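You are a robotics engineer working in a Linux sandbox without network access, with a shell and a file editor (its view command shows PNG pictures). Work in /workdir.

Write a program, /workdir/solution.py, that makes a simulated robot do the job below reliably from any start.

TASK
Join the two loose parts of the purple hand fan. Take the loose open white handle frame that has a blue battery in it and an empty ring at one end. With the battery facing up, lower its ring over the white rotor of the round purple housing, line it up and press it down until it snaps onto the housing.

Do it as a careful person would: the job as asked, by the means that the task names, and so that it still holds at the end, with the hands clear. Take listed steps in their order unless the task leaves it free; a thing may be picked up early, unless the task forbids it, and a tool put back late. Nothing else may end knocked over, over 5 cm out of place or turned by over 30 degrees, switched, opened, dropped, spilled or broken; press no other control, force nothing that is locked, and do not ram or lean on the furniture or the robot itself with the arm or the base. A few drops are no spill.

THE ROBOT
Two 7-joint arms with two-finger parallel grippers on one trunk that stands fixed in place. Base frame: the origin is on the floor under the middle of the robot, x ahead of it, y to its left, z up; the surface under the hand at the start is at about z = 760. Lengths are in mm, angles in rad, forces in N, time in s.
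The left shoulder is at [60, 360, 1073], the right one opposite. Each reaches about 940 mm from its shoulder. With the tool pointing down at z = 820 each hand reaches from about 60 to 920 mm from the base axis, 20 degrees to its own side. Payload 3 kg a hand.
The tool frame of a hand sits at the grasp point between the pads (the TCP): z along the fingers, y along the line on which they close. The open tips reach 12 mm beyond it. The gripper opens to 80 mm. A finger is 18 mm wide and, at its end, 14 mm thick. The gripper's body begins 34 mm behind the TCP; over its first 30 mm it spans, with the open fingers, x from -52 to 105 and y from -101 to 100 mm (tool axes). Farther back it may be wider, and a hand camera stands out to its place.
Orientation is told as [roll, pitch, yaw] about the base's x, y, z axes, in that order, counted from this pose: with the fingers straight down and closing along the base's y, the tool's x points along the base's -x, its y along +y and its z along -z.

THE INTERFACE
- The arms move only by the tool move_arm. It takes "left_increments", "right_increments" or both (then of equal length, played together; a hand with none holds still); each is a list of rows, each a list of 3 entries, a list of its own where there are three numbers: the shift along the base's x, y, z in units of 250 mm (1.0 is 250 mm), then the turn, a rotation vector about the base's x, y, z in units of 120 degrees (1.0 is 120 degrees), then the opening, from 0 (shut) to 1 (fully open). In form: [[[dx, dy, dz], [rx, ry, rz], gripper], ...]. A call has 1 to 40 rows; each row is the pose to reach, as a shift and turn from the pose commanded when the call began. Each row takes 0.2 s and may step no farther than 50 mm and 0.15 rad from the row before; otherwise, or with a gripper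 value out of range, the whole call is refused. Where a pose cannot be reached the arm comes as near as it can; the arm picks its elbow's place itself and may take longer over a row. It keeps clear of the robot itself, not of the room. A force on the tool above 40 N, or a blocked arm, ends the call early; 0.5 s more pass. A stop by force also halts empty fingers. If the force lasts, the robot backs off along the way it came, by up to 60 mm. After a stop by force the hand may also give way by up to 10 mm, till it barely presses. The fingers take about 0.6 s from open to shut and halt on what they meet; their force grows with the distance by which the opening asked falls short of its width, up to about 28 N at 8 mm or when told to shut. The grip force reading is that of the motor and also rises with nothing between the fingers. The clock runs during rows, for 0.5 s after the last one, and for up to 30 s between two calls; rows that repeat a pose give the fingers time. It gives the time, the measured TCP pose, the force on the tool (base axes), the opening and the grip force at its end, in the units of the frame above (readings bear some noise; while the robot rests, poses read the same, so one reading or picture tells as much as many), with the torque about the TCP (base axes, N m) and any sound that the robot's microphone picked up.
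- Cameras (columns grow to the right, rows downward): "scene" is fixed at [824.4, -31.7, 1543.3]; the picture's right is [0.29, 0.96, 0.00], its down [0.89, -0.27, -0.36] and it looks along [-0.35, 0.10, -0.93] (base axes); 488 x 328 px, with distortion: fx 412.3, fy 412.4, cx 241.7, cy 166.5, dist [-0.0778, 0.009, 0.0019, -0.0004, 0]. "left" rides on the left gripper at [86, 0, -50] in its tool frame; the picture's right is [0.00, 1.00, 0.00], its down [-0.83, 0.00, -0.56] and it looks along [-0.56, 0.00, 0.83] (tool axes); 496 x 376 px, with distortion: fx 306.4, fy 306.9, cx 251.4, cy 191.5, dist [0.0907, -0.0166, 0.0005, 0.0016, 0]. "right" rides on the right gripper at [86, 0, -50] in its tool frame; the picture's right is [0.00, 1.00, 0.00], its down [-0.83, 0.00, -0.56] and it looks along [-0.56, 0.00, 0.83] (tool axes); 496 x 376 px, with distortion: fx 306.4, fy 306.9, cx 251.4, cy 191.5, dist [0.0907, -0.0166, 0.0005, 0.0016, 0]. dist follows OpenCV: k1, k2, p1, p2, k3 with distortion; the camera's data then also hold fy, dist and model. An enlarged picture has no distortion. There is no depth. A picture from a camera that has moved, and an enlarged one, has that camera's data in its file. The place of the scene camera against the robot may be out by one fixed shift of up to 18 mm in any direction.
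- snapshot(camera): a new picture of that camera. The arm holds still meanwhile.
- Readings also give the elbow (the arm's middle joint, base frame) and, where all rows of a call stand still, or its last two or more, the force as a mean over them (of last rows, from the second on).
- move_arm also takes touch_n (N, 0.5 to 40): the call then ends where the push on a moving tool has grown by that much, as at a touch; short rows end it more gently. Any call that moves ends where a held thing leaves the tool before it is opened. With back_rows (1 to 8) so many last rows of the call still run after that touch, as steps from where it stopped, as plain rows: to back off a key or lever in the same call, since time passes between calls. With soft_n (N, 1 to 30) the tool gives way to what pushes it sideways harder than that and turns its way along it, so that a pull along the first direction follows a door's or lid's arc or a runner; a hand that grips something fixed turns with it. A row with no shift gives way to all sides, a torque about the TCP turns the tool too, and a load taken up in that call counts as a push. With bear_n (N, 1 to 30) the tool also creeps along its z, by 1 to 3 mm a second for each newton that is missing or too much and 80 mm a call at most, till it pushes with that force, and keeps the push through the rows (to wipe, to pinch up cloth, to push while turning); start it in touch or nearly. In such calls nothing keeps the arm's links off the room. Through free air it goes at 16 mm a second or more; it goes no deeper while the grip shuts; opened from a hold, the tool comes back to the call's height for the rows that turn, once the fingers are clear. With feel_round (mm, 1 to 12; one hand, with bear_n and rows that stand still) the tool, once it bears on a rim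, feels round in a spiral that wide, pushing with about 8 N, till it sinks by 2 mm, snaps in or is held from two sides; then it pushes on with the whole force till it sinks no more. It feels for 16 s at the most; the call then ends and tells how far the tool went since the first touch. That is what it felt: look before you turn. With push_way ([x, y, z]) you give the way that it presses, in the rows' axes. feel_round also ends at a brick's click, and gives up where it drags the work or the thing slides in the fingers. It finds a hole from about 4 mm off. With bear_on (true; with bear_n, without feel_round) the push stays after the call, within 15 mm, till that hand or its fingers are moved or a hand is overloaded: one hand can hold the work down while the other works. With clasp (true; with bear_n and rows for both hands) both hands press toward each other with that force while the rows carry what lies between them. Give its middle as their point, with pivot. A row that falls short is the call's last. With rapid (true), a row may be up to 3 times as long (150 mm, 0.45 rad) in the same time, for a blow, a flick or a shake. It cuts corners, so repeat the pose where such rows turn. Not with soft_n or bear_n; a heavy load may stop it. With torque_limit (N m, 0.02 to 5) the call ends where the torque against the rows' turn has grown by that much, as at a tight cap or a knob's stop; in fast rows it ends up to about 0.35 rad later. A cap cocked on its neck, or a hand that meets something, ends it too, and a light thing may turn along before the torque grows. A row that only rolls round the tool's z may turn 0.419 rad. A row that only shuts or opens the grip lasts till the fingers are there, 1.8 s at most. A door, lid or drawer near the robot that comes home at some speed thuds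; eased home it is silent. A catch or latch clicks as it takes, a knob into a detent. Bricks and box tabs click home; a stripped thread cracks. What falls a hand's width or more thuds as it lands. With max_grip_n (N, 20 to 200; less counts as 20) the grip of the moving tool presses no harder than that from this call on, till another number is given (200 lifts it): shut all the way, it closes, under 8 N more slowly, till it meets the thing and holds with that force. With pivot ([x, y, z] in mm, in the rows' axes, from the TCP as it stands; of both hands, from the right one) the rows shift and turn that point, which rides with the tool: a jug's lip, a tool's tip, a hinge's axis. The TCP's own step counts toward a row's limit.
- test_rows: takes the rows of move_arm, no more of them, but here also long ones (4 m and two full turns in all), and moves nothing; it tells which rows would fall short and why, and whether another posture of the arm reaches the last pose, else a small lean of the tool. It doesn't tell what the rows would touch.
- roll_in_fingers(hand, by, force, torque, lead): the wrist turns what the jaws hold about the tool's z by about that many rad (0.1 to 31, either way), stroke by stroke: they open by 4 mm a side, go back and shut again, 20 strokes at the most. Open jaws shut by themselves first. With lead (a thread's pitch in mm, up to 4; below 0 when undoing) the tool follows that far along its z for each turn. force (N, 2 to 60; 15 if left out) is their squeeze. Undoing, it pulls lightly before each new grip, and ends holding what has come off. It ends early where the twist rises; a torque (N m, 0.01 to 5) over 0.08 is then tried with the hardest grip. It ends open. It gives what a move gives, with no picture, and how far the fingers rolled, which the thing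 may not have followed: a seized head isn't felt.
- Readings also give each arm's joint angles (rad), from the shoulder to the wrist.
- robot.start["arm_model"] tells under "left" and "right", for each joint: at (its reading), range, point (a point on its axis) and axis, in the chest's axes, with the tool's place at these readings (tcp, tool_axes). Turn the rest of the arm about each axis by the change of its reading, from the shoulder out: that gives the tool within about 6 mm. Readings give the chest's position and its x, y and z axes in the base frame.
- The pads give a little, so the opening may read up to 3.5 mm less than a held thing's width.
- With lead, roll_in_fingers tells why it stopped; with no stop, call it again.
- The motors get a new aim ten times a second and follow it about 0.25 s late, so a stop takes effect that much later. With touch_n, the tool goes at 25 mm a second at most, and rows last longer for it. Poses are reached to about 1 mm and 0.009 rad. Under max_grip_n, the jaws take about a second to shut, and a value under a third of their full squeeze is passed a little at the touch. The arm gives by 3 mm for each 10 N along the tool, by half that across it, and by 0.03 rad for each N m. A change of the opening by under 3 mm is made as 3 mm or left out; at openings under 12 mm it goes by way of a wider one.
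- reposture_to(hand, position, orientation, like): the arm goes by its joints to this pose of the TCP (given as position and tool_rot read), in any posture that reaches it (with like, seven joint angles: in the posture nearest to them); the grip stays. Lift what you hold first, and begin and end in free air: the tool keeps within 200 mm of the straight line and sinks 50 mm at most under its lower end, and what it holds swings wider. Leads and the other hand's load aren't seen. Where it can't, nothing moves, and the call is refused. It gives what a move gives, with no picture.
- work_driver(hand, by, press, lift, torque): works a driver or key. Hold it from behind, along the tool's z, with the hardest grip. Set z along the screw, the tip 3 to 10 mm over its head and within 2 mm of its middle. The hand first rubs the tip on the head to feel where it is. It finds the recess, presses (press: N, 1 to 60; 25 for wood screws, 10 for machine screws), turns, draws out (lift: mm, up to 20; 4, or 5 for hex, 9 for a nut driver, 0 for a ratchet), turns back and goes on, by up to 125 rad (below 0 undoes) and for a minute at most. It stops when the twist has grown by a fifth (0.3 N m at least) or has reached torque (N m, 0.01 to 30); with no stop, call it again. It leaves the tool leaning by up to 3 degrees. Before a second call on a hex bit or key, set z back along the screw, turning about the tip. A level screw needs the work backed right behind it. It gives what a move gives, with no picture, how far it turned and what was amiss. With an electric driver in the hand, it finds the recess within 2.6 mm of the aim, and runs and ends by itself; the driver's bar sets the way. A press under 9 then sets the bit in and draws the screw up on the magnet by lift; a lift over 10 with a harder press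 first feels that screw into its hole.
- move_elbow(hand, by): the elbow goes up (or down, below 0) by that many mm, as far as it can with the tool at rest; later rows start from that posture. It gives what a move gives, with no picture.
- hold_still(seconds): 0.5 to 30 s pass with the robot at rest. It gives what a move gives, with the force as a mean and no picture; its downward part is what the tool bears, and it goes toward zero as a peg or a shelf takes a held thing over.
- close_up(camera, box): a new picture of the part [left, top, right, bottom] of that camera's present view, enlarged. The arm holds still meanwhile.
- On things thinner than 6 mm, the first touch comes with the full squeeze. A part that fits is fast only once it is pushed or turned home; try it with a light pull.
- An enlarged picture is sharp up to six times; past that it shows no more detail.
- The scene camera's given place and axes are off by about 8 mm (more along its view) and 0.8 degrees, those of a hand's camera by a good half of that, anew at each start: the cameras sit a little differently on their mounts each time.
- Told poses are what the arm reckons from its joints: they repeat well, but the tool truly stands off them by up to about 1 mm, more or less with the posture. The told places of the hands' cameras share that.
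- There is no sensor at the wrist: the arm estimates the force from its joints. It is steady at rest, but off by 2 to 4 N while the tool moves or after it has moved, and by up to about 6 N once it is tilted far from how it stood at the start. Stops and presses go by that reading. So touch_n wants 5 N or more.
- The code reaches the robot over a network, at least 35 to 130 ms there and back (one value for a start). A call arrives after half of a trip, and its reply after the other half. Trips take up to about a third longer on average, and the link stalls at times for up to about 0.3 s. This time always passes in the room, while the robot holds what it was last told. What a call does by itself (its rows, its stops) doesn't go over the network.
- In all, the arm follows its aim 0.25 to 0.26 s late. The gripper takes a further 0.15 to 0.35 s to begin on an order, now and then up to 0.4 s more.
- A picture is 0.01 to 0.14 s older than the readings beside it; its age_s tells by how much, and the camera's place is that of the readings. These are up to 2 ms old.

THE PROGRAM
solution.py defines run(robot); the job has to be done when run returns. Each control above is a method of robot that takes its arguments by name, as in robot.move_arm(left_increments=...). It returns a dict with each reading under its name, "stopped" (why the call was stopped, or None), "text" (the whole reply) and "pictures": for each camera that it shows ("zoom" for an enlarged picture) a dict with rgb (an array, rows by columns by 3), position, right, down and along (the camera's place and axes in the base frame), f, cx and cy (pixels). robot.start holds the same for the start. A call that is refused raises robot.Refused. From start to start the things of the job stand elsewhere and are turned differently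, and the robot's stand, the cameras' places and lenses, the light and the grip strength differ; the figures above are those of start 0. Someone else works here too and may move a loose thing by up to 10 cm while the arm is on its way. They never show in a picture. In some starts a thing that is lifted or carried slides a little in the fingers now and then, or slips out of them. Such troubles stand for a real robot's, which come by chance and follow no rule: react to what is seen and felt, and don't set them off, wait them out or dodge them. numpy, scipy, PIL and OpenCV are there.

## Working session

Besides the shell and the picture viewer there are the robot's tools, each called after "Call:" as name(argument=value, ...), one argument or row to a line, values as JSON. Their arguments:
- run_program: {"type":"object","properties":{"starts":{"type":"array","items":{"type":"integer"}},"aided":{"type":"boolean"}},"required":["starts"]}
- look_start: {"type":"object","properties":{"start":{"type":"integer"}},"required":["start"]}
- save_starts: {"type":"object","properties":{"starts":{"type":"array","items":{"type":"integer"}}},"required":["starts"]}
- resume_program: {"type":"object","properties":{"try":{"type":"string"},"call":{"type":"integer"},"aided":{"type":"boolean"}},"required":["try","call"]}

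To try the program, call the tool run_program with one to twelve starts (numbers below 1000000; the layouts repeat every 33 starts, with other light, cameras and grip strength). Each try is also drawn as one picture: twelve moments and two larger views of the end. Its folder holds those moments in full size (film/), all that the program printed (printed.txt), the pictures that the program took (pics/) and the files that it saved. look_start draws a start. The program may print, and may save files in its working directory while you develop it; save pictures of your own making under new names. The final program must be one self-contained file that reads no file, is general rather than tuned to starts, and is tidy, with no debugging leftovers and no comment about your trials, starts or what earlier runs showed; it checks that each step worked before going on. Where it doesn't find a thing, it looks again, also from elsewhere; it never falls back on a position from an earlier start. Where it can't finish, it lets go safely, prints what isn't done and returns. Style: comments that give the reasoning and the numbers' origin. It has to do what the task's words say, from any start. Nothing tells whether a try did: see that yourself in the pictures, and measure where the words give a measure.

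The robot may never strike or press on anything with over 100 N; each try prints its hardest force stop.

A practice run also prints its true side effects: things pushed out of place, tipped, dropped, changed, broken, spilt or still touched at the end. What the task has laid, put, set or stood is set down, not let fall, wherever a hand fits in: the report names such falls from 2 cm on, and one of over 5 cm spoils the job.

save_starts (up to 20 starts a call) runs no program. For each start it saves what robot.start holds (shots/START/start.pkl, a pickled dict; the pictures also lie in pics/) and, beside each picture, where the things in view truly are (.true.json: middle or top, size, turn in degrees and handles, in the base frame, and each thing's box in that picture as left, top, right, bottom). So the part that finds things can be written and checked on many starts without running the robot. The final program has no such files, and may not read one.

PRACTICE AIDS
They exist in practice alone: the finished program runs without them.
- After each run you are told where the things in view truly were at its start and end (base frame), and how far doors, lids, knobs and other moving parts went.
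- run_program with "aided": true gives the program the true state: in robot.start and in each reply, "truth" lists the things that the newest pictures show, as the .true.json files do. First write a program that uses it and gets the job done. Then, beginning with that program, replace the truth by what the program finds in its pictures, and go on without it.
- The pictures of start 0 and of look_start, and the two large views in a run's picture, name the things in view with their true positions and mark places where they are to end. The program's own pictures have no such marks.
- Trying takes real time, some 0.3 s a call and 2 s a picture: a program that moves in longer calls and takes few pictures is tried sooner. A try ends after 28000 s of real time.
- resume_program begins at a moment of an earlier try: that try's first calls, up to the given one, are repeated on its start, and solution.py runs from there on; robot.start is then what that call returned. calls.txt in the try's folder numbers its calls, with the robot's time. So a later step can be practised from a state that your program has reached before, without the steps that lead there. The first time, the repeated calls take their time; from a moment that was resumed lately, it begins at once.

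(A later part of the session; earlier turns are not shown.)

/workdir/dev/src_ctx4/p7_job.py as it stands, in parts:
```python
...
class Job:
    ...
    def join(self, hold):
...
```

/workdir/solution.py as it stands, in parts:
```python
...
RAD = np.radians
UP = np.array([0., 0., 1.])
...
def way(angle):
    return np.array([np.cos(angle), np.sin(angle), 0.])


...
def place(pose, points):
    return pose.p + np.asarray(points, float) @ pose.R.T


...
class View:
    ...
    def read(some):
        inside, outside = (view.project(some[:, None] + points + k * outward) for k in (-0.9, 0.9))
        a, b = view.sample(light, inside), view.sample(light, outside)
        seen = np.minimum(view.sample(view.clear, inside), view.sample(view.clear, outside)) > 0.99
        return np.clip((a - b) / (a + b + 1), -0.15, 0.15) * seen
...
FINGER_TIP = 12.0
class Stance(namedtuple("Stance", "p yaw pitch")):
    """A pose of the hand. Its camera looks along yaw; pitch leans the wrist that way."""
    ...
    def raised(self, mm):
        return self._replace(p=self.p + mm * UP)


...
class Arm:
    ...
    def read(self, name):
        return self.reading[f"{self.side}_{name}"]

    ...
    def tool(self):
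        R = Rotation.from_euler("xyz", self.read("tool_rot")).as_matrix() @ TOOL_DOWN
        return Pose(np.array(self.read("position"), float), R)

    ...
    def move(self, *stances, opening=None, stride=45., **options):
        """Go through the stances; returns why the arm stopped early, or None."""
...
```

```bash
cd /workdir && cat dev/src/p4_arm.py; cat dev/x_touch.py; cat dev/build.sh
```

```text
# ---------------------------------------------------------------------------------- the arms

TOOL_DOWN = np.diag([-1., 1., -1.])
CAMERA_AT = np.array([86., 0., -50.])          # in the tool's axes
CAMERA_SLANT = np.arctan2(0.5613, 0.8277)      # a pitch of this much makes it look straight down
CAMERA_AXES = np.array([[0, 1, 0], [-0.8277, 0, -0.5613], [-0.5613, 0, 0.8277]]).T
FINGER_TIP = 12.0


class Stance(namedtuple("Stance", "p yaw pitch")):
    """A pose of the hand. Its camera looks along yaw; pitch leans the wrist that way."""

    @property
    def pose(self):
        return Pose(self.p, turn("z", self.yaw) @ turn("y", self.pitch) @ TOOL_DOWN)

    def raised(self, mm):
        return self._replace(p=self.p + mm * UP)


def stance_of(pose):
    R = pose.R @ TOOL_DOWN
    return Stance(pose.p, np.arctan2(-R[0, 1], R[1, 1]), np.arctan2(-R[2, 0], R[2, 2]))


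def looking_at(point, distance, yaw, pitch):
    """The stance that has the point in the middle of the hand camera's picture."""
    R = Stance(point, yaw, pitch).pose.R
    return Stance(point - R @ (CAMERA_AT + distance * CAMERA_AXES[:, 2]), yaw, pitch)


def corner(a, b, opposite):
    """The angle between two sides of a triangle."""
    return np.arccos(np.clip((a * a + b * b - opposite * opposite) / (2 * a * b), -1, 1))


def between(a, b, share):
    return Stance(*(x + (y - x) * share for x, y in zip(a, b)))


def path_through(stances, stride):
    """Steps short enough for one row each, without the first stance."""
    path = []
    for a, b in zip(stances, stances[1:]):
        steps = max(np.linalg.norm(b.p - a.p) / stride, np.hypot(b.yaw - a.yaw, b.pitch - a.pitch) / 0.13)
        n = int(np.ceil(steps - 1e-6))
        path += [between(a, b, k / n) for k in range(1, n + 1)]
    return path or [stances[-1]]


class Arm:
    # From the arm model: shoulder to elbow and elbow to wrist, the angles of the links' axes to
    # these lines, and the wrist's offsets across and along the tool.
    UPPER, FORE, UPPER_ANGLE, FORE_ANGLE = 326.6, 392.8, 0.255, 0.212
    WRIST_ACROSS, WRIST_ALONG = 88.0, 207.0
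    LONGEST = 713.0                            # a little short of the straight arm

    def __init__(self, robot, side):
        self.robot, self.side, self.reading = robot, side, robot.start
        model = robot.start["arm_model"][side]
        chest = Pose(np.array(robot.start["chest position"]), np.array(robot.start["chest axes"]).T)
        self.shoulder = place(chest, model["point"][0])
        self.roll_range = model["range"][6]
        # One arm is the other's mirror image: its joints 1, 3, 5 and 7 count the other way round.
        self.sense = np.sign(model["axis"][0][2])
        self.opening = min(self.read("finger_gap"), 80.)
        self.heard_snap = False
        self.adopt_reading()

    def read(self, name):
        return self.reading[f"{self.side}_{name}"]

    @property
    def tool(self):
        R = Rotation.from_euler("xyz", self.read("tool_rot")).as_matrix() @ TOOL_DOWN
        return Pose(np.array(self.read("position"), float), R)

    def azimuth(self, point):
        return np.arctan2(*(point - self.shoulder)[1::-1])

    def adopt_reading(self):
        """After a stop the pose last commanded is about where the hand stands."""
        self.aim = stance_of(self.tool)
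        near = self.azimuth(self.aim.p) - self.sense * self.read("joint angles")[6]
        self.aim = self.aim._replace(yaw=near + wrap(self.aim.yaw - near))
        self.commanded, self.settled = self.tool, False

    def posture(self, stance):
        """With the elbow on top: the distance from shoulder to wrist, and the seven joints."""
        R = stance.pose.R
        flange = stance.p - self.WRIST_ALONG * R[:, 2]
        across = way(self.azimuth(flange))
        for _ in range(5):
            reach = flange - self.WRIST_ACROSS * across - self.shoulder
            stretch = np.linalg.norm(reach)
            rise = np.arcsin(reach[2] / stretch)
            slope = rise - corner(self.FORE, stretch, self.UPPER) - self.FORE_ANGLE
            forearm = np.cos(slope) * unit(reach * [1, 1, 0]) + np.sin(slope) * UP
            across = unit(forearm - forearm @ R[:, 2] * R[:, 2])
        upper = np.pi / 2 - rise - corner(self.UPPER, stretch, self.FORE) - self.UPPER_ANGLE
        elbow_axis, wrist_axis = np.cross(UP, forearm), np.cross(forearm, R[:, 2])
        twist = np.arctan2(np.cross(elbow_axis, wrist_axis) @ forearm, elbow_axis @ wrist_axis)
        middle = np.mean(self.roll_range)
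        roll = middle + wrap(self.sense * np.arctan2(across @ R[:, 1], -across @ R[:, 0]) - middle)
        return stretch, [self.sense * np.arctan2(reach[1], reach[0]), upper, 0., np.pi / 2 - slope - upper,
                         self.sense * twist, np.arccos(forearm @ R[:, 2]), roll]

    def strain(self, stance):
        """0 for an easy pose, more for an awkward one, infinite out of reach."""
        stretch, joints = self.posture(stance)
        # Each hand keeps to its side of the parked other one; a straight wrist turns wildly.
        if (stretch > self.LONGEST or stance.p[1] * np.sign(self.shoulder[1]) < -210
                or joints[5] < 0.3 or abs(joints[4]) > 1.4):
            return np.inf
        # Near the last joint's stop the elbow has to swing aside.
        at_stop = max(self.roll_range[0] + 0.1 - joints[6], joints[6] - self.roll_range[1] + 0.1, 0)
        return max(stretch - 695, 0) / 6 + 8 * at_stop + 10 * max(0.1 - joints[1], 0)

    def reaches(self, stance):
        """Less strict than strain(), so that a planned pose still passes after a small correction."""
        stretch, joints = self.posture(stance)
        return stretch < self.LONGEST + 4 and joints[5] > 0.1

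    def unwound(self, stance, sequel=None):
        """The same stance, its yaw counted so that the wrist's stop is not in the way to it or its sequel."""
        sequel = sequel or stance
        near = self.azimuth(sequel.p) - self.sense * self.posture(sequel)[1][6]
        return stance._replace(yaw=near + wrap(stance.yaw - near))

    def facing(self, stance):
        """The same stance, its yaw counted so that the hand turns to it the short way."""
        return stance._replace(yaw=self.aim.yaw + wrap(stance.yaw - self.aim.yaw))

    def within_reach(self, stance):
        excess = self.posture(stance)[0] - self.LONGEST
        return stance._replace(p=stance.p - max(excess, 0) * way(self.azimuth(stance.p)))

    def route(self, goal, height):
        """Up to the height, across, and down to the goal."""
        start, end = (s.raised(max(height - s.p[2], 0)) for s in (self.aim, goal))
        via = [end]
        if abs(end.yaw - start.yaw) > 1:
            # A wide turn is made with the hand upright, which keeps the wrist bent.
            via = [between(start, end, k)._replace(pitch=0.) for k in (0.25, 0.75)] + via
        return [start, *[self.within_reach(s) for s in path_through([start] + via, 40)], goal]

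    def travel(self, goal, height, **options):
        stop = self.move(*self.route(goal, height), **options)
        if stop:
            raise Trouble(f"the {self.side} arm stopped on its way: {stop}")
        if self.is_twisted() and self.strain(goal) < 0.5:
            self.reading = self.robot.move_elbow(hand=self.side, by=150)

    def is_twisted(self):
        """Whether the elbow has swung aside, where the posture above no longer holds."""
        return abs(self.read("joint angles")[2]) > 0.7

    def reposture(self, stance):
        self.reading = self.robot.reposture_to(
            hand=self.side, position=list(stance.p), orientation=[0., stance.pitch, wrap(stance.yaw)],
            like=[float(angle) for angle in self.posture(stance)[1]])
        self.adopt_reading()

    def play(self, stances, opening, **options):
        rows = [[list((s.p - self.commanded.p) / 250),
                 list(Rotation.from_matrix(s.pose.R @ self.commanded.R.T).as_rotvec() / RAD(120)),
                 opening / 80] for s in stances]
        # A stop may leave the hand rolled aside, which can take more than one row to undo.
        first = np.array(rows[0][1])
        extra = int(np.linalg.norm(first) * RAD(120) / 0.145)
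        rows = [[[0, 0, 0], list(first * (k + 1) / (extra + 1)), opening / 80] for k in range(extra)] + rows
        self.reading = self.robot.move_arm(**{self.side + "_increments": rows}, **options)
        self.opening, self.aim, self.commanded = opening, stances[-1], stances[-1].pose
        fell_short = "out of reach" in self.reading["text"]
        if self.reading["stopped"] or fell_short:
            self.adopt_reading()
        elif not self.settled and np.linalg.norm(self.read("ft_force")) < 3.5:
            # The reading at a stop is some mm off; the end of the next free move tells it exactly.
            if np.linalg.norm(self.tool.p - self.commanded.p) > 1:
                self.commanded = self.tool
            self.settled = True
        self.heard_snap |= "snap" in str(self.reading.get("heard"))
        return self.reading["stopped"] or ("out of reach" if fell_short else None)

    def move(self, *stances, opening=None, stride=45., **options):
        """Go through the stances; returns why the arm stopped early, or None."""
        path = path_through((self.aim, *stances), stride)
        path.append(path[-1])                     # the arm follows late, so the last row is repeated
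        for k in range(0, len(path), 20):         # 20 rows stay within half a turn
            stop = self.play(path[k:k + 20], self.opening if opening is None else opening, **options)
            if stop:
                return stop
        return None
import json
VARIANTS=json.loads('''@V@''')
def _truth(robot,arm):
    T={}
    for t in robot.snapshot(camera=arm.side).get('truth') or []:
        if t['name'] in ('motor housing','handle frame','cooling plate') and np.linalg.norm((np.array(t['centre'])-arm.tool.p)[:2])<80: T[t['name'].split()[1][0]]=(np.array(t['centre']),t['yaw'],t['tilt'])
    return T
def run(robot):
    arm=Arm(robot,'@SIDE@'); rng=np.random.default_rng(@SEED@); out={}
    f=open('log.txt','w')
    T=_truth(robot,arm)
    for k in range(@N@):
        for name,(l0,l1,du,gap,stride) in VARIANTS.items():
            c,yaw,tilt=T['h']
            F=T.get('f')
            H=Pose(np.r_[c[:2]+rng.uniform(-.4,.4,2),760.],turn('z',RAD((F[1] if F else yaw)-90)))
            if tilt>2: H=Pose(H.p-1.6*H.R[:,0],H.R)
            def at(phi,lean):
                P=nudge(lifted(H,SEAT_Z+.8),np.array([0,0,0,0,RAD(phi),0]),np.array([RIM_OUT,0,0]))
                tip=place(P,[du,0,RING_Z])+9*abs(np.sin(RAD(lean-phi)))*UP
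                s=Stance(tip,heading(H),RAD(lean))
                return arm.facing(s._replace(p=place(s.pose,[0,0,-FINGER_TIP])))
            a,b=at(7,l0),at(0,l1)
            if l0==l1: a=b._replace(p=np.r_[b.p[:2],a.p[2]])
            arm.move(a.raised(5),opening=gap,stride=6)
            st=arm.move(a,b,b.raised(-2),stride=stride,touch_n=12); Fz=arm.read('ft_force')[2]; z=arm.tool.p[2]
            arm.move(arm.aim.raised(22),stride=4)
            U=_truth(robot,arm)
            d=(U['h'][0]-c)@H.R
            dp=np.linalg.norm((U['p'][0]-T['p'][0])[:2]) if 'p' in U and 'p' in T else -1
            print(name,'tilt',tilt,F and F[2],'->',U['h'][2],U.get('f') and U['f'][2],'d',np.round(d[:2],1),'yaw',U['h'][1]-yaw,'plate',round(dp,1),'z',z,'F',Fz,st or '',arm.heard_snap,file=f,flush=True)
            out.setdefault(name,[]).append((round(float(d[0])),round(float(d[1])),int(tilt)))
            T=U
            if arm.heard_snap: break
        if arm.heard_snap: break
    for n,v in out.items(): print(n,' '.join(f'{a},{b}'+('t' if t>2 else '') for a,b,t in v))
#!/bin/bash
# usage: build.sh [extra files]  -> solution.py
cd /workdir; python - "$@" <<'P'
import glob,sys
parts=sorted(glob.glob('dev/src/p[0-9]_*.py'))+sys.argv[1:]
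open('solution.py','w').write('\n\n'.join(open(f).read().rstrip('\n')+'\n' for f in parts))
P
python -m py_compile solution.py && wc -l solution.py
```

```bash
cd /workdir && ls runs | tail -5; cat runs/100*/printed.txt | cut -c1-220; cat runs/101*/printed.txt | cut -c1-250; ls runs/100* runs/100*/pics runs/101*/pics; for r in 085 086; do cat runs/$r*/printed.txt | cut -c1-220; done
```

```text
099_start273
099_start274
099_start275
100_start268
101_start268
right [750.  -73.2 812.1] [2.049e+02 1.000e-01] [0.005, 0.002, -2.707] 46.1 h[750, -73, 773]/-65/0 p[719, -41, 762]/-153/0 f[703, -94, 780]/-65/7
-4 [ 0.  -0.1 -4.4] [-1.2, 1.4, -0.6] [0.02, -0.4, 0.41] 46.1  h[750, -73, 773]/-65/0 p[719, -41, 762]/-153/0 f[703, -94, 780]/-65/7
-5 [ 0.   0.1 -5.4] [-1.7, 1.5, -0.2] [-0.14, -0.32, 0.31] 46.1  h[753, -72, 773]/-65/1 p[720, -42, 762]/-152/0 f[705, -94, 782]/-65/5
-6 [ 0.1  0.1 -5.5] [-1.4, 1.6, 1.0] [-0.05, -0.38, 0.29] 46.1  h[756, -72, 773]/-65/0 p[722, -43, 762]/-151/0 f[708, -93, 781]/-66/7
-6.7 [ 0.4  0.  -6.4] [-0.7, 2.0, 1.0] [-0.02, -0.39, 0.26] 46.1  h[756, -72, 774]/-65/3 p[723, -44, 762]/-149/0 f[708, -93, 783]/-66/4
-7.4 [ 0.5  0.  -6.8] [-0.5, 1.9, 1.1] [-0.02, -0.47, 0.19] 46.1  h[756, -72, 774]/-65/3 p[723, -44, 762]/-149/0 f[708, -93, 783]/-66/3
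-8.1 [ 0.6  0.2 -7.5] [-0.4, 2.0, 1.4] [-0.08, -0.48, 0.19] 46.1  h[756, -72, 774]/-65/2 p[723, -44, 762]/-149/0 f[708, -93, 784]/-66/2
-8.8 [ 0.3 -0.3 -8.4] [0.3, 2.2, 2.4] [-0.08, -0.35, 0.4] 46.1  h[756, -71, 773]/-65/0 p[723, -44, 762]/-149/0 f[708, -91, 784]/-68/1
-9.5 [ 0.2 -0.2 -8.5] [-0.2, 2.2, 2.4] [-0.11, -0.35, 0.4] 46.1  h[756, -71, 773]/-65/0 p[723, -44, 762]/-149/0 f[708, -91, 784]/-68/1
-10.2 [ 0.3 -0.2 -8.8] [-1.6, 1.7, 4.0] [-0.18, -0.31, 0.39] 46.1  h[756, -71, 773]/-65/0 p[723, -44, 762]/-149/0 f[708, -91, 784]/-68/0
-11 [ 0.5 -0.1 -8.8] [-1.7, 1.6, 5.8] [-0.17, -0.32, 0.38] 46.1  h[756, -71, 773]/-65/0 p[723, -44, 762]/-149/0 f[708, -91, 784]/-68/0
-12 [ 0.7  0.  -8.8] [-1.4, 1.7, 5.7] [-0.17, -0.33, 0.37] 46.1  h[756, -71, 773]/-65/0 p[723, -44, 762]/-149/0 f[708, -91, 784]/-68/0
-13 [ 0.6  0.1 -8.9] [-0.9, 1.1, 7.2] [-0.17, -0.33, 0.39] 46.1  h[756, -71, 773]/-65/0 p[723, -44, 762]/-149/0 f[708, -91, 784]/-68/0
-14 [ 1.2  0.1 -8.9] [-2.5, 1.0, 9.1] [-0.03, -0.36, 0.37] 46.1  h[756, -71, 773]/-65/0 p[723, -44, 762]/-149/0 f[709, -91, 784]/-68/0
-15.5 [ 1.3  0.1 -9. ] [-1.8, 1.5, 11.8] [-0.04, -0.38, 0.37] 46.1  h[756, -71, 773]/-65/0 p[723, -44, 762]/-149/0 f[709, -91, 784]/-68/1
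h[756, -71, 773]/-65/0 p[723, -45, 762]/-149/0 f[708, -91, 780]/-68/7
right [751.3 -71.9 803. ] [204.5   0.3] [0.012, 0.005, -2.714] 46.1 [0.1, 1.4, 4.2] [-0.02, -0.16, -0.02] stopped in row 18 (right hand): the force on the tool changed by as much as was asked; the commanded pose now lies on the row's line, as far alo
h[748, -78, 773]/-46/0 f[713, -116, 782]/-42/8
runs/100_start268:
calls.txt
film
film.png
pics
printed.txt
solution.py

runs/100_start268/pics:
083_right.json
083_right.png
085_right.json
085_right.png
087_right.json
087_right.png
089_right.json
089_right.png
091_right.json
091_right.png
093_right.json
093_right.png
096_right.json
096_right.png
098_right.json
098_right.png
100_right.json
100_right.png
102_right.json
102_right.png
104_right.json
104_right.png
106_right.json
106_right.png
108_right.json
108_right.png
111_right.json
111_right.png
113_right.json
113_right.png
115_right.json
115_right.png

runs/101_start268/pics:
084_right.json
084_right.png
085_right.json
085_right.png
088_right.json
088_right.png
5 [804.3, -282.8, 806.6] [0.0, 0.0, 2.532] F [0.0, 0.0, -0.7] M [0.09, 0.02, 0.06]   housi[809, -285, 773]/-123/0 plate[809, -240, 762]/175/0 frame[766, -255, 780]/-125/7
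6 [804.4, -282.8, 805.8] [0.0, 0.0, 2.531] F [0.4, 0.7, 2.8] M [-0.04, -0.04, 0.07]   housi[815, -289, 775]/-122/4 plate[814, -245, 762]/-174/0 frame[772, -259, 782]/-124/7
7 [804.5, -283.0, 805.6] [0.0, 0.002, 2.531] F [0.6, 0.4, 3.2] M [-0.03, -0.05, 0.08]   housi[815, -289, 775]/-122/4 plate[814, -245, 762]/-174/0 frame[772, -259, 782]/-124/6
8 [805.0, -283.3, 804.7] [0.0, 0.002, 2.531] F [2.4, 0.7, 2.5] M [-0.06, 0.03, 0.05]   housi[815, -289, 774]/-122/3 plate[814, -245, 762]/-174/0 frame[772, -259, 783]/-124/3
9 [805.2, -283.6, 803.9] [-0.002, 0.002, 2.531] F [2.5, -0.4, 3.0] M [0.05, -0.01, 0.11]   housi[815, -289, 773]/-122/1 plate[814, -245, 762]/-174/0 frame[772, -259, 784]/-124/1
10 [805.2, -283.5, 803.7] [-0.002, 0.004, 2.531] F [2.7, -0.8, 3.8] M [0.05, -0.02, 0.11]   housi[815, -289, 773]/-122/1 plate[814, -245, 762]/-174/0 frame[772, -259, 784]/-124/1
11 [805.2, -283.5, 803.4] [-0.002, 0.004, 2.531] F [1.2, -0.5, 5.3] M [-0.03, -0.14, 0.11]   housi[815, -288, 773]/-122/0 plate[814, -245, 762]/-174/0 frame[772, -259, 784]/-124/1
12 [805.1, -283.2, 803.3] [-0.002, 0.004, 2.531] F [0.1, -0.6, 7.2] M [-0.02, -0.14, 0.11]   housi[815, -288, 773]/-122/0 plate[814, -245, 762]/-174/0 frame[772, -259, 784]/-124/0
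13 [805.3, -283.0, 803.2] [-0.002, 0.006, 2.531] F [-0.7, -0.8, 8.9] M [-0.02, -0.14, 0.08]   housi[815, -288, 773]/-122/0 plate[814, -245, 762]/-174/0 frame[772, -259, 784]/-124/0
14 [805.4, -282.8, 803.2] [-0.002, 0.006, 2.531] F [-0.4, -0.5, 8.8] M [-0.02, -0.15, 0.1]   housi[815, -288, 773]/-122/0 plate[814, -245, 762]/-174/0 frame[772, -258, 784]/-124/0
15 [805.7, -282.5, 803.1] [-0.002, 0.006, 2.531] F [-1.4, -0.7, 10.6] M [-0.05, -0.13, 0.11]   housi[815, -288, 773]/-122/0 plate[814, -245, 762]/-174/0 frame[773, -258, 784]/-124/0
16 [805.8, -282.4, 803.0] [-0.003, 0.007, 2.531] F [-0.8, 0.0, 11.9] M [-0.02, -0.16, 0.12]   housi[815, -288, 773]/-122/0 plate[814, -245, 762]/-174/0 frame[773, -258, 784]/-124/1
17 [806.0, -282.4, 802.9] [-0.003, 0.007, 2.531] F [-1.6, -0.1, 13.5] M [-0.04, -0.17, 0.1]   housi[815, -288, 773]/-122/0 plate[814, -245, 762]/-174/0 frame[773, -258, 784]/-124/1
18 [806.4, -282.4, 802.8] [-0.005, 0.009, 2.531] F [-2.1, -0.1, 15.0] M [-0.04, -0.16, 0.12]   housi[815, -287, 773]/-122/0 plate[814, -245, 762]/-174/0 frame[773, -258, 784]/-124/1
19 [806.8, -282.2, 802.5] [-0.005, 0.009, 2.531] F [-3.0, -0.4, 16.4] M [-0.04, -0.17, 0.11]   housi[816, -287, 773]/-122/0 plate[814, -245, 762]/-174/0 frame[774, -258, 783]/-124/1
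20 [806.5, -282.5, 801.8] [-0.005, 0.011, 2.531] F [-1.8, -1.0, 16.6] M [0.03, -0.22, 0.07] snap  housi[816, -287, 773]/-123/0 plate[814, -245, 762]/-174/0 frame[773, -258, 783]/-124/0
up [804.7, -282.0, 823.3] [0.0, 0.0, 2.532] F [-0.8, -0.6, -2.0] M [0.12, -0.07, -0.01]   housi[814, -286, 776]/-123/7 plate[814, -245, 762]/-172/2 frame[771, -256, 781]/-125/7
base -1,-1 0,0 0,0 0,0 0,0
follow -3,1 -1,-1 0,0 0,0 0,0
far4 -5,3 0,0 0,0 0,0 0,0
lean7 -1,1 1,1 0,0 0,0 0,0
```

```bash
cd /workdir && python - <<'P'
from PIL import Image
import glob
fs=sorted(glob.glob('runs/100_start268/pics/*_right.png'))[:6]
W=Image.new('RGB',(1500,1200))
for i,f in enumerate(fs):
    im=Image.open(f).crop((125,150,375,283+0)).resize((750,400),Image.LANCZOS)
    W.paste(im,(750*(i%2),400*(i//2)))
W.save('dev/m.png')
Image.open(fs[1]).resize((992,752),Image.LANCZOS).save('dev/m2.png')
P
```

```text
(no output)
```

View /workdir/dev/m2.png

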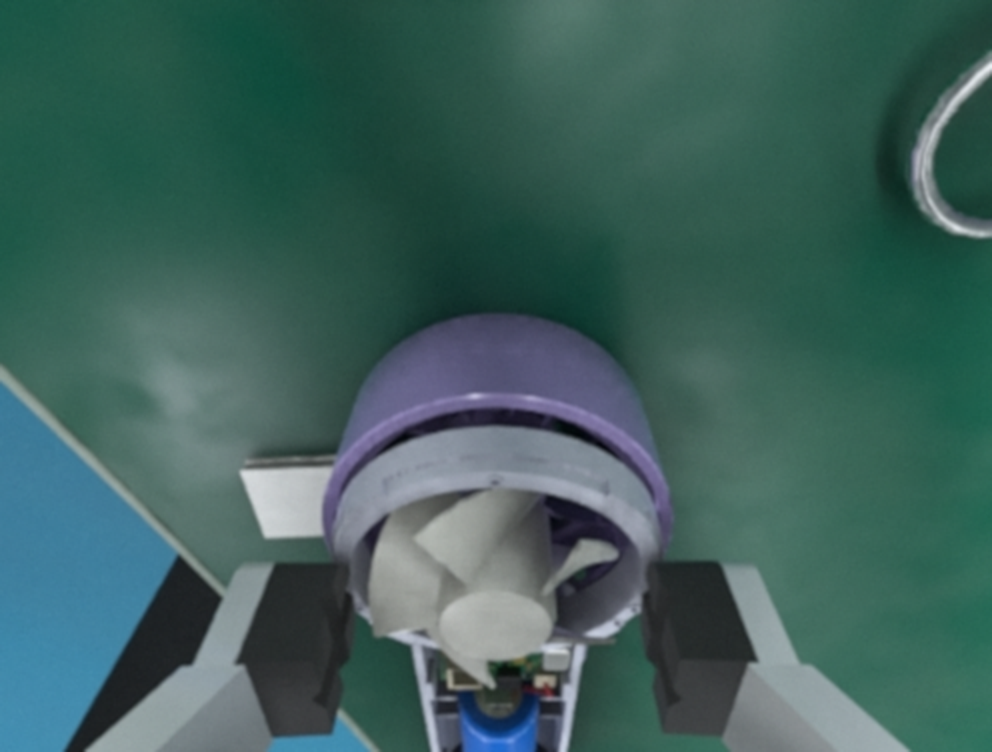

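```bash
cd /workdir && cat > dev/x_var.py <<'P'
V=dict(@V@)
def _tr(robot,arm):
    T={}
    for t in robot.snapshot(camera=arm.side).get('truth') or []:
        if t['name'] in ('motor housing','handle frame','cooling plate') and np.linalg.norm((np.array(t['centre'])-arm.tool.p)[:2])<90: T[t['name'].split()[1][0]]=(np.array(t['centre']),t['yaw'],t['tilt'])
    return T
def _st(T): return ' '.join(f'{k}{v[0].astype(int).tolist()}/{v[1]:.0f}/{v[2]}' for k,v in T.items())
def run(robot):
    arm=min((Arm(robot,s) for s in('left','right')),key=lambda a:a.tool.p[2]); arm.opening=46.; arm.settled=True
    T=_tr(robot,arm); print(V,arm.tool.p,np.degrees(arm.aim[1:]).round(1),_st(T))
    u=way(RAD(T['f'][1]-90)); sgn=np.sign(u@way(arm.aim.yaw))
    s=arm.aim.raised(-9); tip=place(s.pose,[0,0,FINGER_TIP])+V.get('du',0)*u+V.get('dv',0)*np.cross(UP,u)
    t=Stance(tip,s.yaw+RAD(V.get('yaw',0)),s.pitch+sgn*RAD(V.get('lean',0))); t=t._replace(p=place(t.pose,[0,0,-FINGER_TIP]))
    gap=V.get('gap',46.)
    if V.get('yaw'): arm.move(arm.aim.raised(16),t.raised(25),stride=8,opening=gap)
    arm.move(t.raised(V.get('top',9)),stride=4,opening=gap)
    if V.get('slow'):
        st=arm.move(t.raised(6),stride=1.5,touch_n=24) or arm.move(t.raised(-.5),stride=V['slow'],touch_n=24)
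        print('slow',st,arm.tool.p,arm.read('ft_force'),_st(_tr(robot,arm)))
    st=arm.move(t.raised(-25),stride=V.get('stride',1.5),touch_n=24); print(arm.tool.p,arm.read('ft_force'),'SNAP'*arm.heard_snap)
    arm.move(t.raised(25),stride=8); print(_st(_tr(robot,arm)))
P
cat > dev/var.sh <<'P'
#!/bin/bash
cd /workdir; sed "s/@V@/$1/" dev/x_var.py > /tmp/xv.py; dev/build.sh /tmp/xv.py
P
chmod +x dev/var.sh; dev/var.sh 'du=5'
```

```text
1767 solution.py
```

Call:
resume_program(
  try="099_start268",
  call=62,
  aided=true,
)

```text
start 268: the program ran to its end; ended at 139 s after 5 calls; force stops 0; side effects: none; picture: runs/102_start268/film.png
truly, at the start (base frame, mm): motor housing middle [735.0, -70.0, 773.0], turned -91.0 degrees; square hanging loop middle [629.0, -226.0, 761.0], turned 159.0 degrees; fan rotor middle [735.0, -70.0, 793.0], turned to 0.0 degrees (shut 0.0, open 360.0); motor lead middle [694.0, -76.0, 775.0]; motor plug middle [678.0, -93.0, 763.0], turned -103.0 degrees; screw tray middle [745.0, -360.0, 773.0], turned -131.0 degrees; screw tray middle [670.0, -408.0, 773.0], turned -129.0 degrees; round hanging loop middle [835.0, -112.0, 769.0], turned -115.0 degrees; cooling plate middle [712.0, -30.0, 762.0], turned -157.0 degrees; battery cell middle [768.0, 38.0, 772.0], turned -135.0 degrees; rear shell middle [914.0, -149.0, 793.0], turned -115.0 degrees; handle frame middle [914.0, -149.0, 781.0], turned -115.0 degrees; fan button middle [790.0, -8.0, 768.0], slid to -0.0 (shut 0.0, open 1.0); handle frame middle [793.0, 14.0, 771.0], turned -135.0 degrees; fan rotor middle [960.0, -171.0, 796.0], turned to -0.0 degrees (shut 0.0, open 360.0); hand fan middle [962.0, -172.0, 776.0], turned -115.0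 degrees
truly, at the end (base frame, mm): motor housing middle [752.0, -71.0, 776.0], turned -66.0 degrees; fan rotor middle [749.0, -73.0, 796.0], turned to -0.3 degrees (shut 0.0, open 360.0); fan button middle [724.0, -103.0, 780.0], slid to -0.0 (shut 0.0, open 1.0); handle frame middle [704.0, -94.0, 781.0], turned -64.0 degrees; cooling plate middle [721.0, -42.0, 762.0], turned -151.0 degrees; battery cell middle [673.0, -109.0, 777.0], turned -64.0 degrees; round hanging loop middle [835.0, -112.0, 769.0], turned -115.0 degrees; handle frame middle [914.0, -149.0, 781.0], turned -115.0 degrees; square hanging loop middle [629.0, -226.0, 761.0], turned 159.0 degrees; rear shell middle [914.0, -149.0, 793.0], turned -115.0 degrees; fan rotor middle [960.0, -171.0, 796.0], turned to -0.0 degrees (shut 0.0, open 360.0); hand fan middle [962.0, -172.0, 776.0], turned -115.0 degrees; screw tray middle [745.0, -360.0, 773.0], turned -131.0 degrees; rear shell middle [1057.0, 14.0, 784.0], turned 69.0 degrees; screw tray middle [670.0, -408.0, 773.0], turned -129.0 degrees; rear shell middle [734.0, 622.0, 663.0], turned 135.0 degrees
truly, parts that move: fan rotor turns from 0 (shut) to 360 (open) degrees: 0 at the start, 0 to 0 on the way, 0 at the end; fan button slides from 0 (shut) to 1 (open) mm: -0 at the start, -0 to -0 on the way, -0 at the end; fan rotor turns from 0 (shut) to 360 (open) degrees: -0 at the start, -0 to -0 on the way, -0 at the end; fan rotor turns from 0 (shut) to 360 (open) degrees: 0 at the start, 0 to 0 on the way, 0 at the end; fan rotor turns from 0 (shut) to 360 (open) degrees: -0.3 at the start, -0.3 to -0.3 on the way, -0.3 at the end; fan rotor turns from 0 (shut) to 360 (open) degrees: -0.3 at the start, -0.3 to -0.3 on the way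, -0.3 at the end
{'du': 5} [750.  -73.2 812.1] [2.049e+02 1.000e-01] h[750, -73, 773]/-65/0 p[719, -41, 762]/-153/0 f[703, -94, 780]/-65/7
[746.8 -75.1 802.5] [-0.5, 1.9, 2.9] SNAP
h[752, -71, 776]/-66/7 f[704, -94, 781]/-64/7 p[721, -42, 762]/-151/2
```

Call:
resume_program(
  try="079_start255",
  call=95,
  aided=true,
)

```text
start 255: the program ran to its end; ended at 190 s after 5 calls; force stops 0; side effects: none; picture: runs/103_start255/film.png
truly, at the start (base frame, mm): motor housing middle [805.0, -283.0, 773.0], turned -124.0 degrees; small screw middle [541.0, -480.0, 761.0], turned -159.0 degrees; driver lever middle [484.0, -550.0, 802.0], turned to -0.0 degrees (shut 0.0, open 7.0); small screw middle [539.0, -494.0, 761.0], turned 36.0 degrees; small screw middle [553.0, -498.0, 761.0], turned 115.0 degrees; small screw middle [562.0, -498.0, 761.0], turned 150.0 degrees; small screw middle [550.0, -507.0, 761.0], turned -162.0 degrees; small screw middle [559.0, -507.0, 761.0], turned 126.0 degrees; electric screwdriver middle [475.0, -546.0, 778.0], turned -116.0 degrees; square hanging loop middle [664.0, -262.0, 761.0], turned 159.0 degrees; screw tray middle [705.0, -443.0, 773.0], turned -129.0 degrees; driver bit middle [574.0, -595.0, 778.0], turned to 0.0 degrees (shut 0.0, open 360.0); motor plug middle [745.0, -271.0, 763.0], turned -136.0 degrees; screw tray middle [780.0, -396.0, 773.0], turned -131.0 degrees; motor lead middle [767.0, -266.0, 775.0]; fan rotor middle [805.0, -283.0, 793.0], turned to 0.0 degrees (shut 0.0, open 360.0)
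truly, at the end (base frame, mm): motor housing middle [804.0, -281.0, 776.0], turned -121.0 degrees; fan rotor middle [802.0, -280.0, 796.0], turned to -2.2 degrees (shut 0.0, open 360.0); fan button middle [763.0, -278.0, 780.0], slid to -0.0 (shut 0.0, open 1.0); cooling plate middle [809.0, -238.0, 762.0], turned 172.0 degrees; handle frame middle [758.0, -256.0, 781.0], turned -118.0 degrees; motor plug middle [746.0, -273.0, 764.0], turned -148.0 degrees; handle screw middle [762.0, -338.0, 779.0], turned -135.0 degrees; small screw middle [766.0, -342.0, 780.0], turned -110.0 degrees; small screw middle [770.0, -345.0, 780.0], turned -134.0 degrees; small screw middle [774.0, -348.0, 780.0], turned -77.0 degrees; small screw middle [759.0, -342.0, 780.0], turned -54.0 degrees; small screw middle [777.0, -351.0, 780.0], turned -70.0 degrees; small screw middle [763.0, -346.0, 780.0], turned -97.0 degrees; small screw middle [766.0, -349.0, 780.0], turned -82.0 degrees; small screw middle [781.0, -355.0, 780.0], turned -60.0 degrees; small screw middle [770.0, -352.0, 780.0], turned -133.0 degrees
truly, parts that move: driver lever turns from 0 (shut) to 7 (open) degrees: -0 at the start, -0 to -0 on the way, -0 at the end; driver bit turns from 0 (shut) to 360 (open) degrees: 0 at the start, 0 to 0 on the way, 0 at the end; fan rotor turns from 0 (shut) to 360 (open) degrees: 0 at the start, -2.2 to 0 on the way, -2.2 at the end; fan button slides from 0 (shut) to 1 (open) mm: -0 at the start, -0 to -0 on the way, -0 at the end
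{'du': 5} [ 804.9 -282.9  811.9] [145.1  -0. ] h[805, -283, 773]/-124/0 p[808, -237, 762]/170/0 f[762, -253, 780]/-125/7
[ 802.4 -279.7  802.2] [1.6, -1.1, 2.9] SNAP
h[804, -281, 776]/-121/7 p[809, -238, 762]/172/3 f[758, -256, 781]/-118/7
```

Call:
resume_program(
  try="078_start245",
  call=77,
  aided=true,
)

```text
start 245: the program ran to its end; ended at 174 s after 5 calls; force stops 0; side effects: none; picture: runs/104_start245/film.png
truly, at the start (base frame, mm): motor housing middle [853.0, -266.0, 773.0], turned -25.0 degrees; small screw middle [515.0, -414.0, 761.0], turned 16.0 degrees; square hanging loop middle [629.0, -226.0, 761.0], turned 159.0 degrees; small screw middle [521.0, -438.0, 761.0], turned 36.0 degrees; battery cell middle [768.0, 38.0, 772.0], turned -135.0 degrees; small screw middle [505.0, -445.0, 761.0], turned -159.0 degrees; small screw middle [529.0, -442.0, 761.0], turned -109.0 degrees; small screw middle [525.0, -444.0, 761.0], turned -123.0 degrees; small screw middle [518.0, -451.0, 761.0], turned -118.0 degrees; small screw middle [523.0, -453.0, 761.0], turned 50.0 degrees; small screw middle [530.0, -451.0, 761.0], turned 71.0 degrees; small screw middle [504.0, -459.0, 761.0], turned 36.0 degrees; small screw middle [536.0, -452.0, 761.0], turned 28.0 degrees; small screw middle [527.0, -458.0, 761.0], turned -23.0 degrees; small screw middle [518.0, -462.0, 761.0], turned 115.0 degrees; small screw middle [537.0, -458.0, 761.0], turned 142.0 degrees
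truly, at the end (base frame, mm): motor housing middle [848.0, -253.0, 776.0], turned 3.0 degrees; fan rotor middle [848.0, -256.0, 796.0], turned to 0.1 degrees (shut 0.0, open 360.0); cooling plate middle [810.0, -268.0, 762.0], turned -86.0 degrees; handle frame middle [851.0, -306.0, 781.0], turned 3.0 degrees; battery cell middle [852.0, -341.0, 777.0], turned 3.0 degrees; small screw middle [761.0, -339.0, 780.0], turned -76.0 degrees; small screw middle [758.0, -336.0, 780.0], turned -55.0 degrees; small screw middle [754.0, -333.0, 780.0], turned -61.0 degrees; small screw middle [750.0, -330.0, 780.0], turned -52.0 degrees; small screw middle [746.0, -326.0, 780.0], turned -74.0 degrees; small screw middle [758.0, -343.0, 780.0], turned -99.0 degrees; small screw middle [754.0, -340.0, 780.0], turned -119.0 degrees; rear shell middle [914.0, -149.0, 793.0], turned -115.0 degrees; small screw middle [750.0, -337.0, 780.0], turned -73.0 degrees; small screw middle [746.0, -334.0, 780.0], turned -106.0 degrees; small screw middle [731.0, -306.0, 780.0], turned -110.0 degrees
truly, parts that move: fan rotor turns from 0 (shut) to 360 (open) degrees: 0 at the start, 0 to 0 on the way, 0 at the end; fan rotor turns from 0 (shut) to 360 (open) degrees: -0 at the start, -0 to -0 on the way, -0 at the end; long carton flap turns from 0 (shut) to 180 (open) degrees: 215.6 at the start, 215.6 to 215.6 on the way, 215.6 at the end; fan rotor turns from 0 (shut) to 360 (open) degrees: 0 at the start, 0 to 0 on the way, 0 at the end; fan rotor turns from 0 (shut) to 360 (open) degrees: -0 at the start, -0 to 0.1 on the way, 0.1 at the end; fan rotor turns from 0 (shut) to 360 (open) degrees: 0.1 at the start, 0.1 to 0.1 on the way, 0.1 at the end; fan rotor turns from 0 (shut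) to 360 (open) degrees: -0 at the start, -0 to -0 on the way, -0 at the end
{'du': 5} [ 848.4 -253.   811.3] [-90.1   0.1] h[849, -253, 773]/0/0 p[808, -269, 762]/-87/0 f[849, -305, 780]/0/7
[ 849.1 -257.6  802. ] [-1.9, 0.2, 3.2] SNAP
h[848, -253, 776]/3/7 p[810, -268, 762]/-86/3 f[851, -306, 781]/3/7
```

```bash
cd /workdir; dev/var.sh 'du=-2.5'; for s in 264 265 266 269 271 273; do echo $s; tail -12 runs/099_start$s/calls.txt | cut -c1-150; done | head -40
```

```text
1767 solution.py
264
58 115.2 s move_arm
59 116.9 s move_arm
60 121.2 s move_arm
61 125.3 s move_arm
62 125.3 s snapshot
63 129.7 s move_arm
64 131.1 s move_arm
65 134.8 s move_arm
66 136.4 s move_arm
67 140.4 s move_arm
68 140.5 s snapshot
69 145.3 s move_arm
265
73 161.4 s move_arm
74 163.2 s move_arm
75 165.0 s move_arm
76 165.1 s snapshot
77 167.0 s move_arm
78 168.4 s move_arm
79 172.4 s move_arm
80 174.0 s move_arm
81 175.7 s move_arm
82 175.8 s snapshot
83 180.7 s move_arm
84 181.7 s move_arm
266
69 147.1 s snapshot
70 149.9 s move_arm
71 151.7 s move_arm
72 153.4 s move_arm
73 153.5 s snapshot
74 155.3 s move_arm
75 156.7 s move_arm
76 160.0 s move_arm
77 161.6 s move_arm
78 163.1 s move_arm
79 163.2 s snapshot
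80 166.2 s move_arm
269
```

Call:
resume_program(
  try="099_start268",
  call=62,
  aided=true,
)

```text
start 268: the program ran to its end; ended at 139 s after 5 calls; force stops 0; side effects: none; picture: runs/105_start268/film.png
truly, at the start (base frame, mm): motor housing middle [735.0, -70.0, 773.0], turned -91.0 degrees; square hanging loop middle [629.0, -226.0, 761.0], turned 159.0 degrees; fan rotor middle [735.0, -70.0, 793.0], turned to 0.0 degrees (shut 0.0, open 360.0); motor lead middle [694.0, -76.0, 775.0]; motor plug middle [678.0, -93.0, 763.0], turned -103.0 degrees; screw tray middle [745.0, -360.0, 773.0], turned -131.0 degrees; screw tray middle [670.0, -408.0, 773.0], turned -129.0 degrees; round hanging loop middle [835.0, -112.0, 769.0], turned -115.0 degrees; cooling plate middle [712.0, -30.0, 762.0], turned -157.0 degrees; battery cell middle [768.0, 38.0, 772.0], turned -135.0 degrees; rear shell middle [914.0, -149.0, 793.0], turned -115.0 degrees; handle frame middle [914.0, -149.0, 781.0], turned -115.0 degrees; fan button middle [790.0, -8.0, 768.0], slid to -0.0 (shut 0.0, open 1.0); handle frame middle [793.0, 14.0, 771.0], turned -135.0 degrees; fan rotor middle [960.0, -171.0, 796.0], turned to -0.0 degrees (shut 0.0, open 360.0); hand fan middle [962.0, -172.0, 776.0], turned -115.0 degrees
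truly, at the end (base frame, mm): motor housing middle [750.0, -73.0, 776.0], turned -65.0 degrees; fan rotor middle [748.0, -74.0, 796.0], turned to 0.3 degrees (shut 0.0, open 360.0); cooling plate middle [720.0, -42.0, 762.0], turned -152.0 degrees; handle frame middle [703.0, -95.0, 781.0], turned -64.0 degrees; battery cell middle [671.0, -111.0, 777.0], turned -64.0 degrees; round hanging loop middle [835.0, -112.0, 769.0], turned -115.0 degrees; handle frame middle [914.0, -149.0, 781.0], turned -115.0 degrees; rear shell middle [914.0, -149.0, 793.0], turned -115.0 degrees; square hanging loop middle [629.0, -226.0, 761.0], turned 159.0 degrees; fan rotor middle [960.0, -171.0, 796.0], turned to -0.0 degrees (shut 0.0, open 360.0); screw tray middle [745.0, -360.0, 773.0], turned -131.0 degrees; rear shell middle [1057.0, 14.0, 784.0], turned 69.0 degrees; screw tray middle [670.0, -408.0, 773.0], turned -129.0 degrees; rear shell middle [734.0, 622.0, 663.0], turned 135.0 degrees; rear shell middle [711.0, 671.0, 663.0], turned -45.0 degrees; rear shell middle [807.0, 551.0, 663.0], turned 135.0 degrees
truly, parts that move: fan rotor turns from 0 (shut) to 360 (open) degrees: 0 at the start, 0 to 0 on the way, 0 at the end; fan button slides from 0 (shut) to 1 (open) mm: -0 at the start, -0 to -0 on the way, -0 at the end; fan rotor turns from 0 (shut) to 360 (open) degrees: -0 at the start, -0 to -0 on the way, -0 at the end; fan rotor turns from 0 (shut) to 360 (open) degrees: 0 at the start, 0 to 0 on the way, 0 at the end; fan rotor turns from 0 (shut) to 360 (open) degrees: 0.3 at the start, 0.3 to 0.3 on the way, 0.3 at the end; fan rotor turns from 0 (shut) to 360 (open) degrees: 0.3 at the start, 0.3 to 0.3 on the way, 0.3 at the end
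{'du': -2.5} [750.  -73.2 812.1] [2.049e+02 1.000e-01] h[750, -73, 773]/-65/0 p[719, -41, 762]/-153/0 f[703, -94, 780]/-65/7
[753.9 -71.6 802.4] [0.3, 1.4, 1.1] SNAP
h[750, -73, 776]/-65/7 p[720, -42, 762]/-152/2 f[703, -95, 781]/-64/7
```

Call:
resume_program(
  try="078_start245",
  call=77,
  aided=true,
)

```text
start 245: the program ran to its end; ended at 174 s after 5 calls; force stops 0; side effects: none; picture: runs/106_start245/film.png
truly, at the start (base frame, mm): motor housing middle [853.0, -266.0, 773.0], turned -25.0 degrees; small screw middle [515.0, -414.0, 761.0], turned 16.0 degrees; square hanging loop middle [629.0, -226.0, 761.0], turned 159.0 degrees; small screw middle [521.0, -438.0, 761.0], turned 36.0 degrees; battery cell middle [768.0, 38.0, 772.0], turned -135.0 degrees; small screw middle [505.0, -445.0, 761.0], turned -159.0 degrees; small screw middle [529.0, -442.0, 761.0], turned -109.0 degrees; small screw middle [525.0, -444.0, 761.0], turned -123.0 degrees; small screw middle [518.0, -451.0, 761.0], turned -118.0 degrees; small screw middle [523.0, -453.0, 761.0], turned 50.0 degrees; small screw middle [530.0, -451.0, 761.0], turned 71.0 degrees; small screw middle [504.0, -459.0, 761.0], turned 36.0 degrees; small screw middle [536.0, -452.0, 761.0], turned 28.0 degrees; small screw middle [527.0, -458.0, 761.0], turned -23.0 degrees; small screw middle [518.0, -462.0, 761.0], turned 115.0 degrees; small screw middle [537.0, -458.0, 761.0], turned 142.0 degrees
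truly, at the end (base frame, mm): motor housing middle [849.0, -253.0, 776.0], turned 1.0 degrees; fan rotor middle [849.0, -256.0, 796.0], turned to 0.5 degrees (shut 0.0, open 360.0); cooling plate middle [810.0, -268.0, 762.0], turned -86.0 degrees; handle frame middle [849.0, -306.0, 781.0], turned 0.0 degrees; battery cell middle [849.0, -340.0, 777.0], turned 0.0 degrees; rear shell middle [914.0, -149.0, 793.0], turned -115.0 degrees; small screw middle [758.0, -336.0, 780.0], turned -55.0 degrees; small screw middle [754.0, -333.0, 780.0], turned -61.0 degrees; small screw middle [750.0, -330.0, 780.0], turned -52.0 degrees; small screw middle [746.0, -326.0, 780.0], turned -74.0 degrees; small screw middle [754.0, -340.0, 780.0], turned -119.0 degrees; small screw middle [750.0, -337.0, 780.0], turned -73.0 degrees; small screw middle [735.0, -317.0, 780.0], turned -133.0 degrees; small screw middle [746.0, -334.0, 780.0], turned -106.0 degrees; small screw middle [743.0, -330.0, 780.0], turned -101.0 degrees; small screw middle [731.0, -313.0, 780.0], turned -82.0 degrees
truly, parts that move: fan rotor turns from 0 (shut) to 360 (open) degrees: -0 at the start, -0 to 0.5 on the way, 0.5 at the end; fan button slides from 0 (shut) to 1 (open) mm: -0 at the start, -0 to -0 on the way, -0 at the end
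{'du': -2.5} [ 848.4 -253.   811.3] [-90.1   0.1] h[849, -253, 773]/0/0 p[808, -269, 762]/-87/0 f[849, -305, 780]/0/7
[ 849.5 -251.3  801.9] [-0.8, -0.1, 4.0] SNAP
h[849, -253, 776]/1/7 p[810, -268, 762]/-86/3 f[849, -306, 781]/0/7
```

```bash
cd /workdir; dev/var.sh 'du=0'
```

```text
1767 solution.py
```

Call:
resume_program(
  try="099_start268",
  call=62,
  aided=true,
)

```text
start 268: the program ran to its end; ended at 139 s after 5 calls; force stops 0; side effects: none; picture: runs/107_start268/film.png
truly, at the start (base frame, mm): motor housing middle [735.0, -70.0, 773.0], turned -91.0 degrees; square hanging loop middle [629.0, -226.0, 761.0], turned 159.0 degrees; fan rotor middle [735.0, -70.0, 793.0], turned to 0.0 degrees (shut 0.0, open 360.0); motor lead middle [694.0, -76.0, 775.0]; motor plug middle [678.0, -93.0, 763.0], turned -103.0 degrees; screw tray middle [745.0, -360.0, 773.0], turned -131.0 degrees; screw tray middle [670.0, -408.0, 773.0], turned -129.0 degrees; round hanging loop middle [835.0, -112.0, 769.0], turned -115.0 degrees; cooling plate middle [712.0, -30.0, 762.0], turned -157.0 degrees; battery cell middle [768.0, 38.0, 772.0], turned -135.0 degrees; rear shell middle [914.0, -149.0, 793.0], turned -115.0 degrees; handle frame middle [914.0, -149.0, 781.0], turned -115.0 degrees; fan button middle [790.0, -8.0, 768.0], slid to -0.0 (shut 0.0, open 1.0); handle frame middle [793.0, 14.0, 771.0], turned -135.0 degrees; fan rotor middle [960.0, -171.0, 796.0], turned to -0.0 degrees (shut 0.0, open 360.0); hand fan middle [962.0, -172.0, 776.0], turned -115.0 degrees
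truly, at the end (base frame, mm): motor housing middle [750.0, -73.0, 776.0], turned -65.0 degrees; fan rotor middle [747.0, -74.0, 796.0], turned to 0.3 degrees (shut 0.0, open 360.0); cooling plate middle [720.0, -42.0, 762.0], turned -152.0 degrees; handle frame middle [702.0, -95.0, 781.0], turned -65.0 degrees; battery cell middle [670.0, -110.0, 777.0], turned -65.0 degrees; round hanging loop middle [835.0, -112.0, 769.0], turned -115.0 degrees; handle frame middle [914.0, -149.0, 781.0], turned -115.0 degrees; square hanging loop middle [629.0, -226.0, 761.0], turned 159.0 degrees; rear shell middle [914.0, -149.0, 793.0], turned -115.0 degrees; fan rotor middle [960.0, -171.0, 796.0], turned to -0.0 degrees (shut 0.0, open 360.0); hand fan middle [962.0, -172.0, 776.0], turned -115.0 degrees; screw tray middle [745.0, -360.0, 773.0], turned -131.0 degrees; rear shell middle [1057.0, 14.0, 784.0], turned 69.0 degrees; screw tray middle [670.0, -408.0, 773.0], turned -129.0 degrees; rear shell middle [734.0, 622.0, 663.0], turned 135.0 degrees; rear shell middle [711.0, 671.0, 663.0], turned -45.0 degrees
truly, parts that move: fan rotor turns from 0 (shut) to 360 (open) degrees: 0 at the start, 0 to 0 on the way, 0 at the end; fan button slides from 0 (shut) to 1 (open) mm: -0 at the start, -0 to -0 on the way, -0 at the end; fan rotor turns from 0 (shut) to 360 (open) degrees: -0 at the start, -0 to -0 on the way, -0 at the end; fan rotor turns from 0 (shut) to 360 (open) degrees: 0 at the start, 0 to 0 on the way, 0 at the end; fan rotor turns from 0 (shut) to 360 (open) degrees: 0.2 at the start, 0.2 to 0.2 on the way, 0.2 at the end; fan rotor turns from 0 (shut) to 360 (open) degrees: 0.3 at the start, 0.3 to 0.3 on the way, 0.3 at the end
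{'du': 0} [750.  -73.2 812.1] [2.049e+02 1.000e-01] h[750, -73, 773]/-65/0 p[719, -41, 762]/-153/0 f[703, -94, 780]/-65/7
[751.4 -72.4 802.5] [0.1, 2.8, 1.8] SNAP
h[750, -73, 776]/-65/7 p[720, -42, 762]/-152/2 f[702, -95, 781]/-65/7
```

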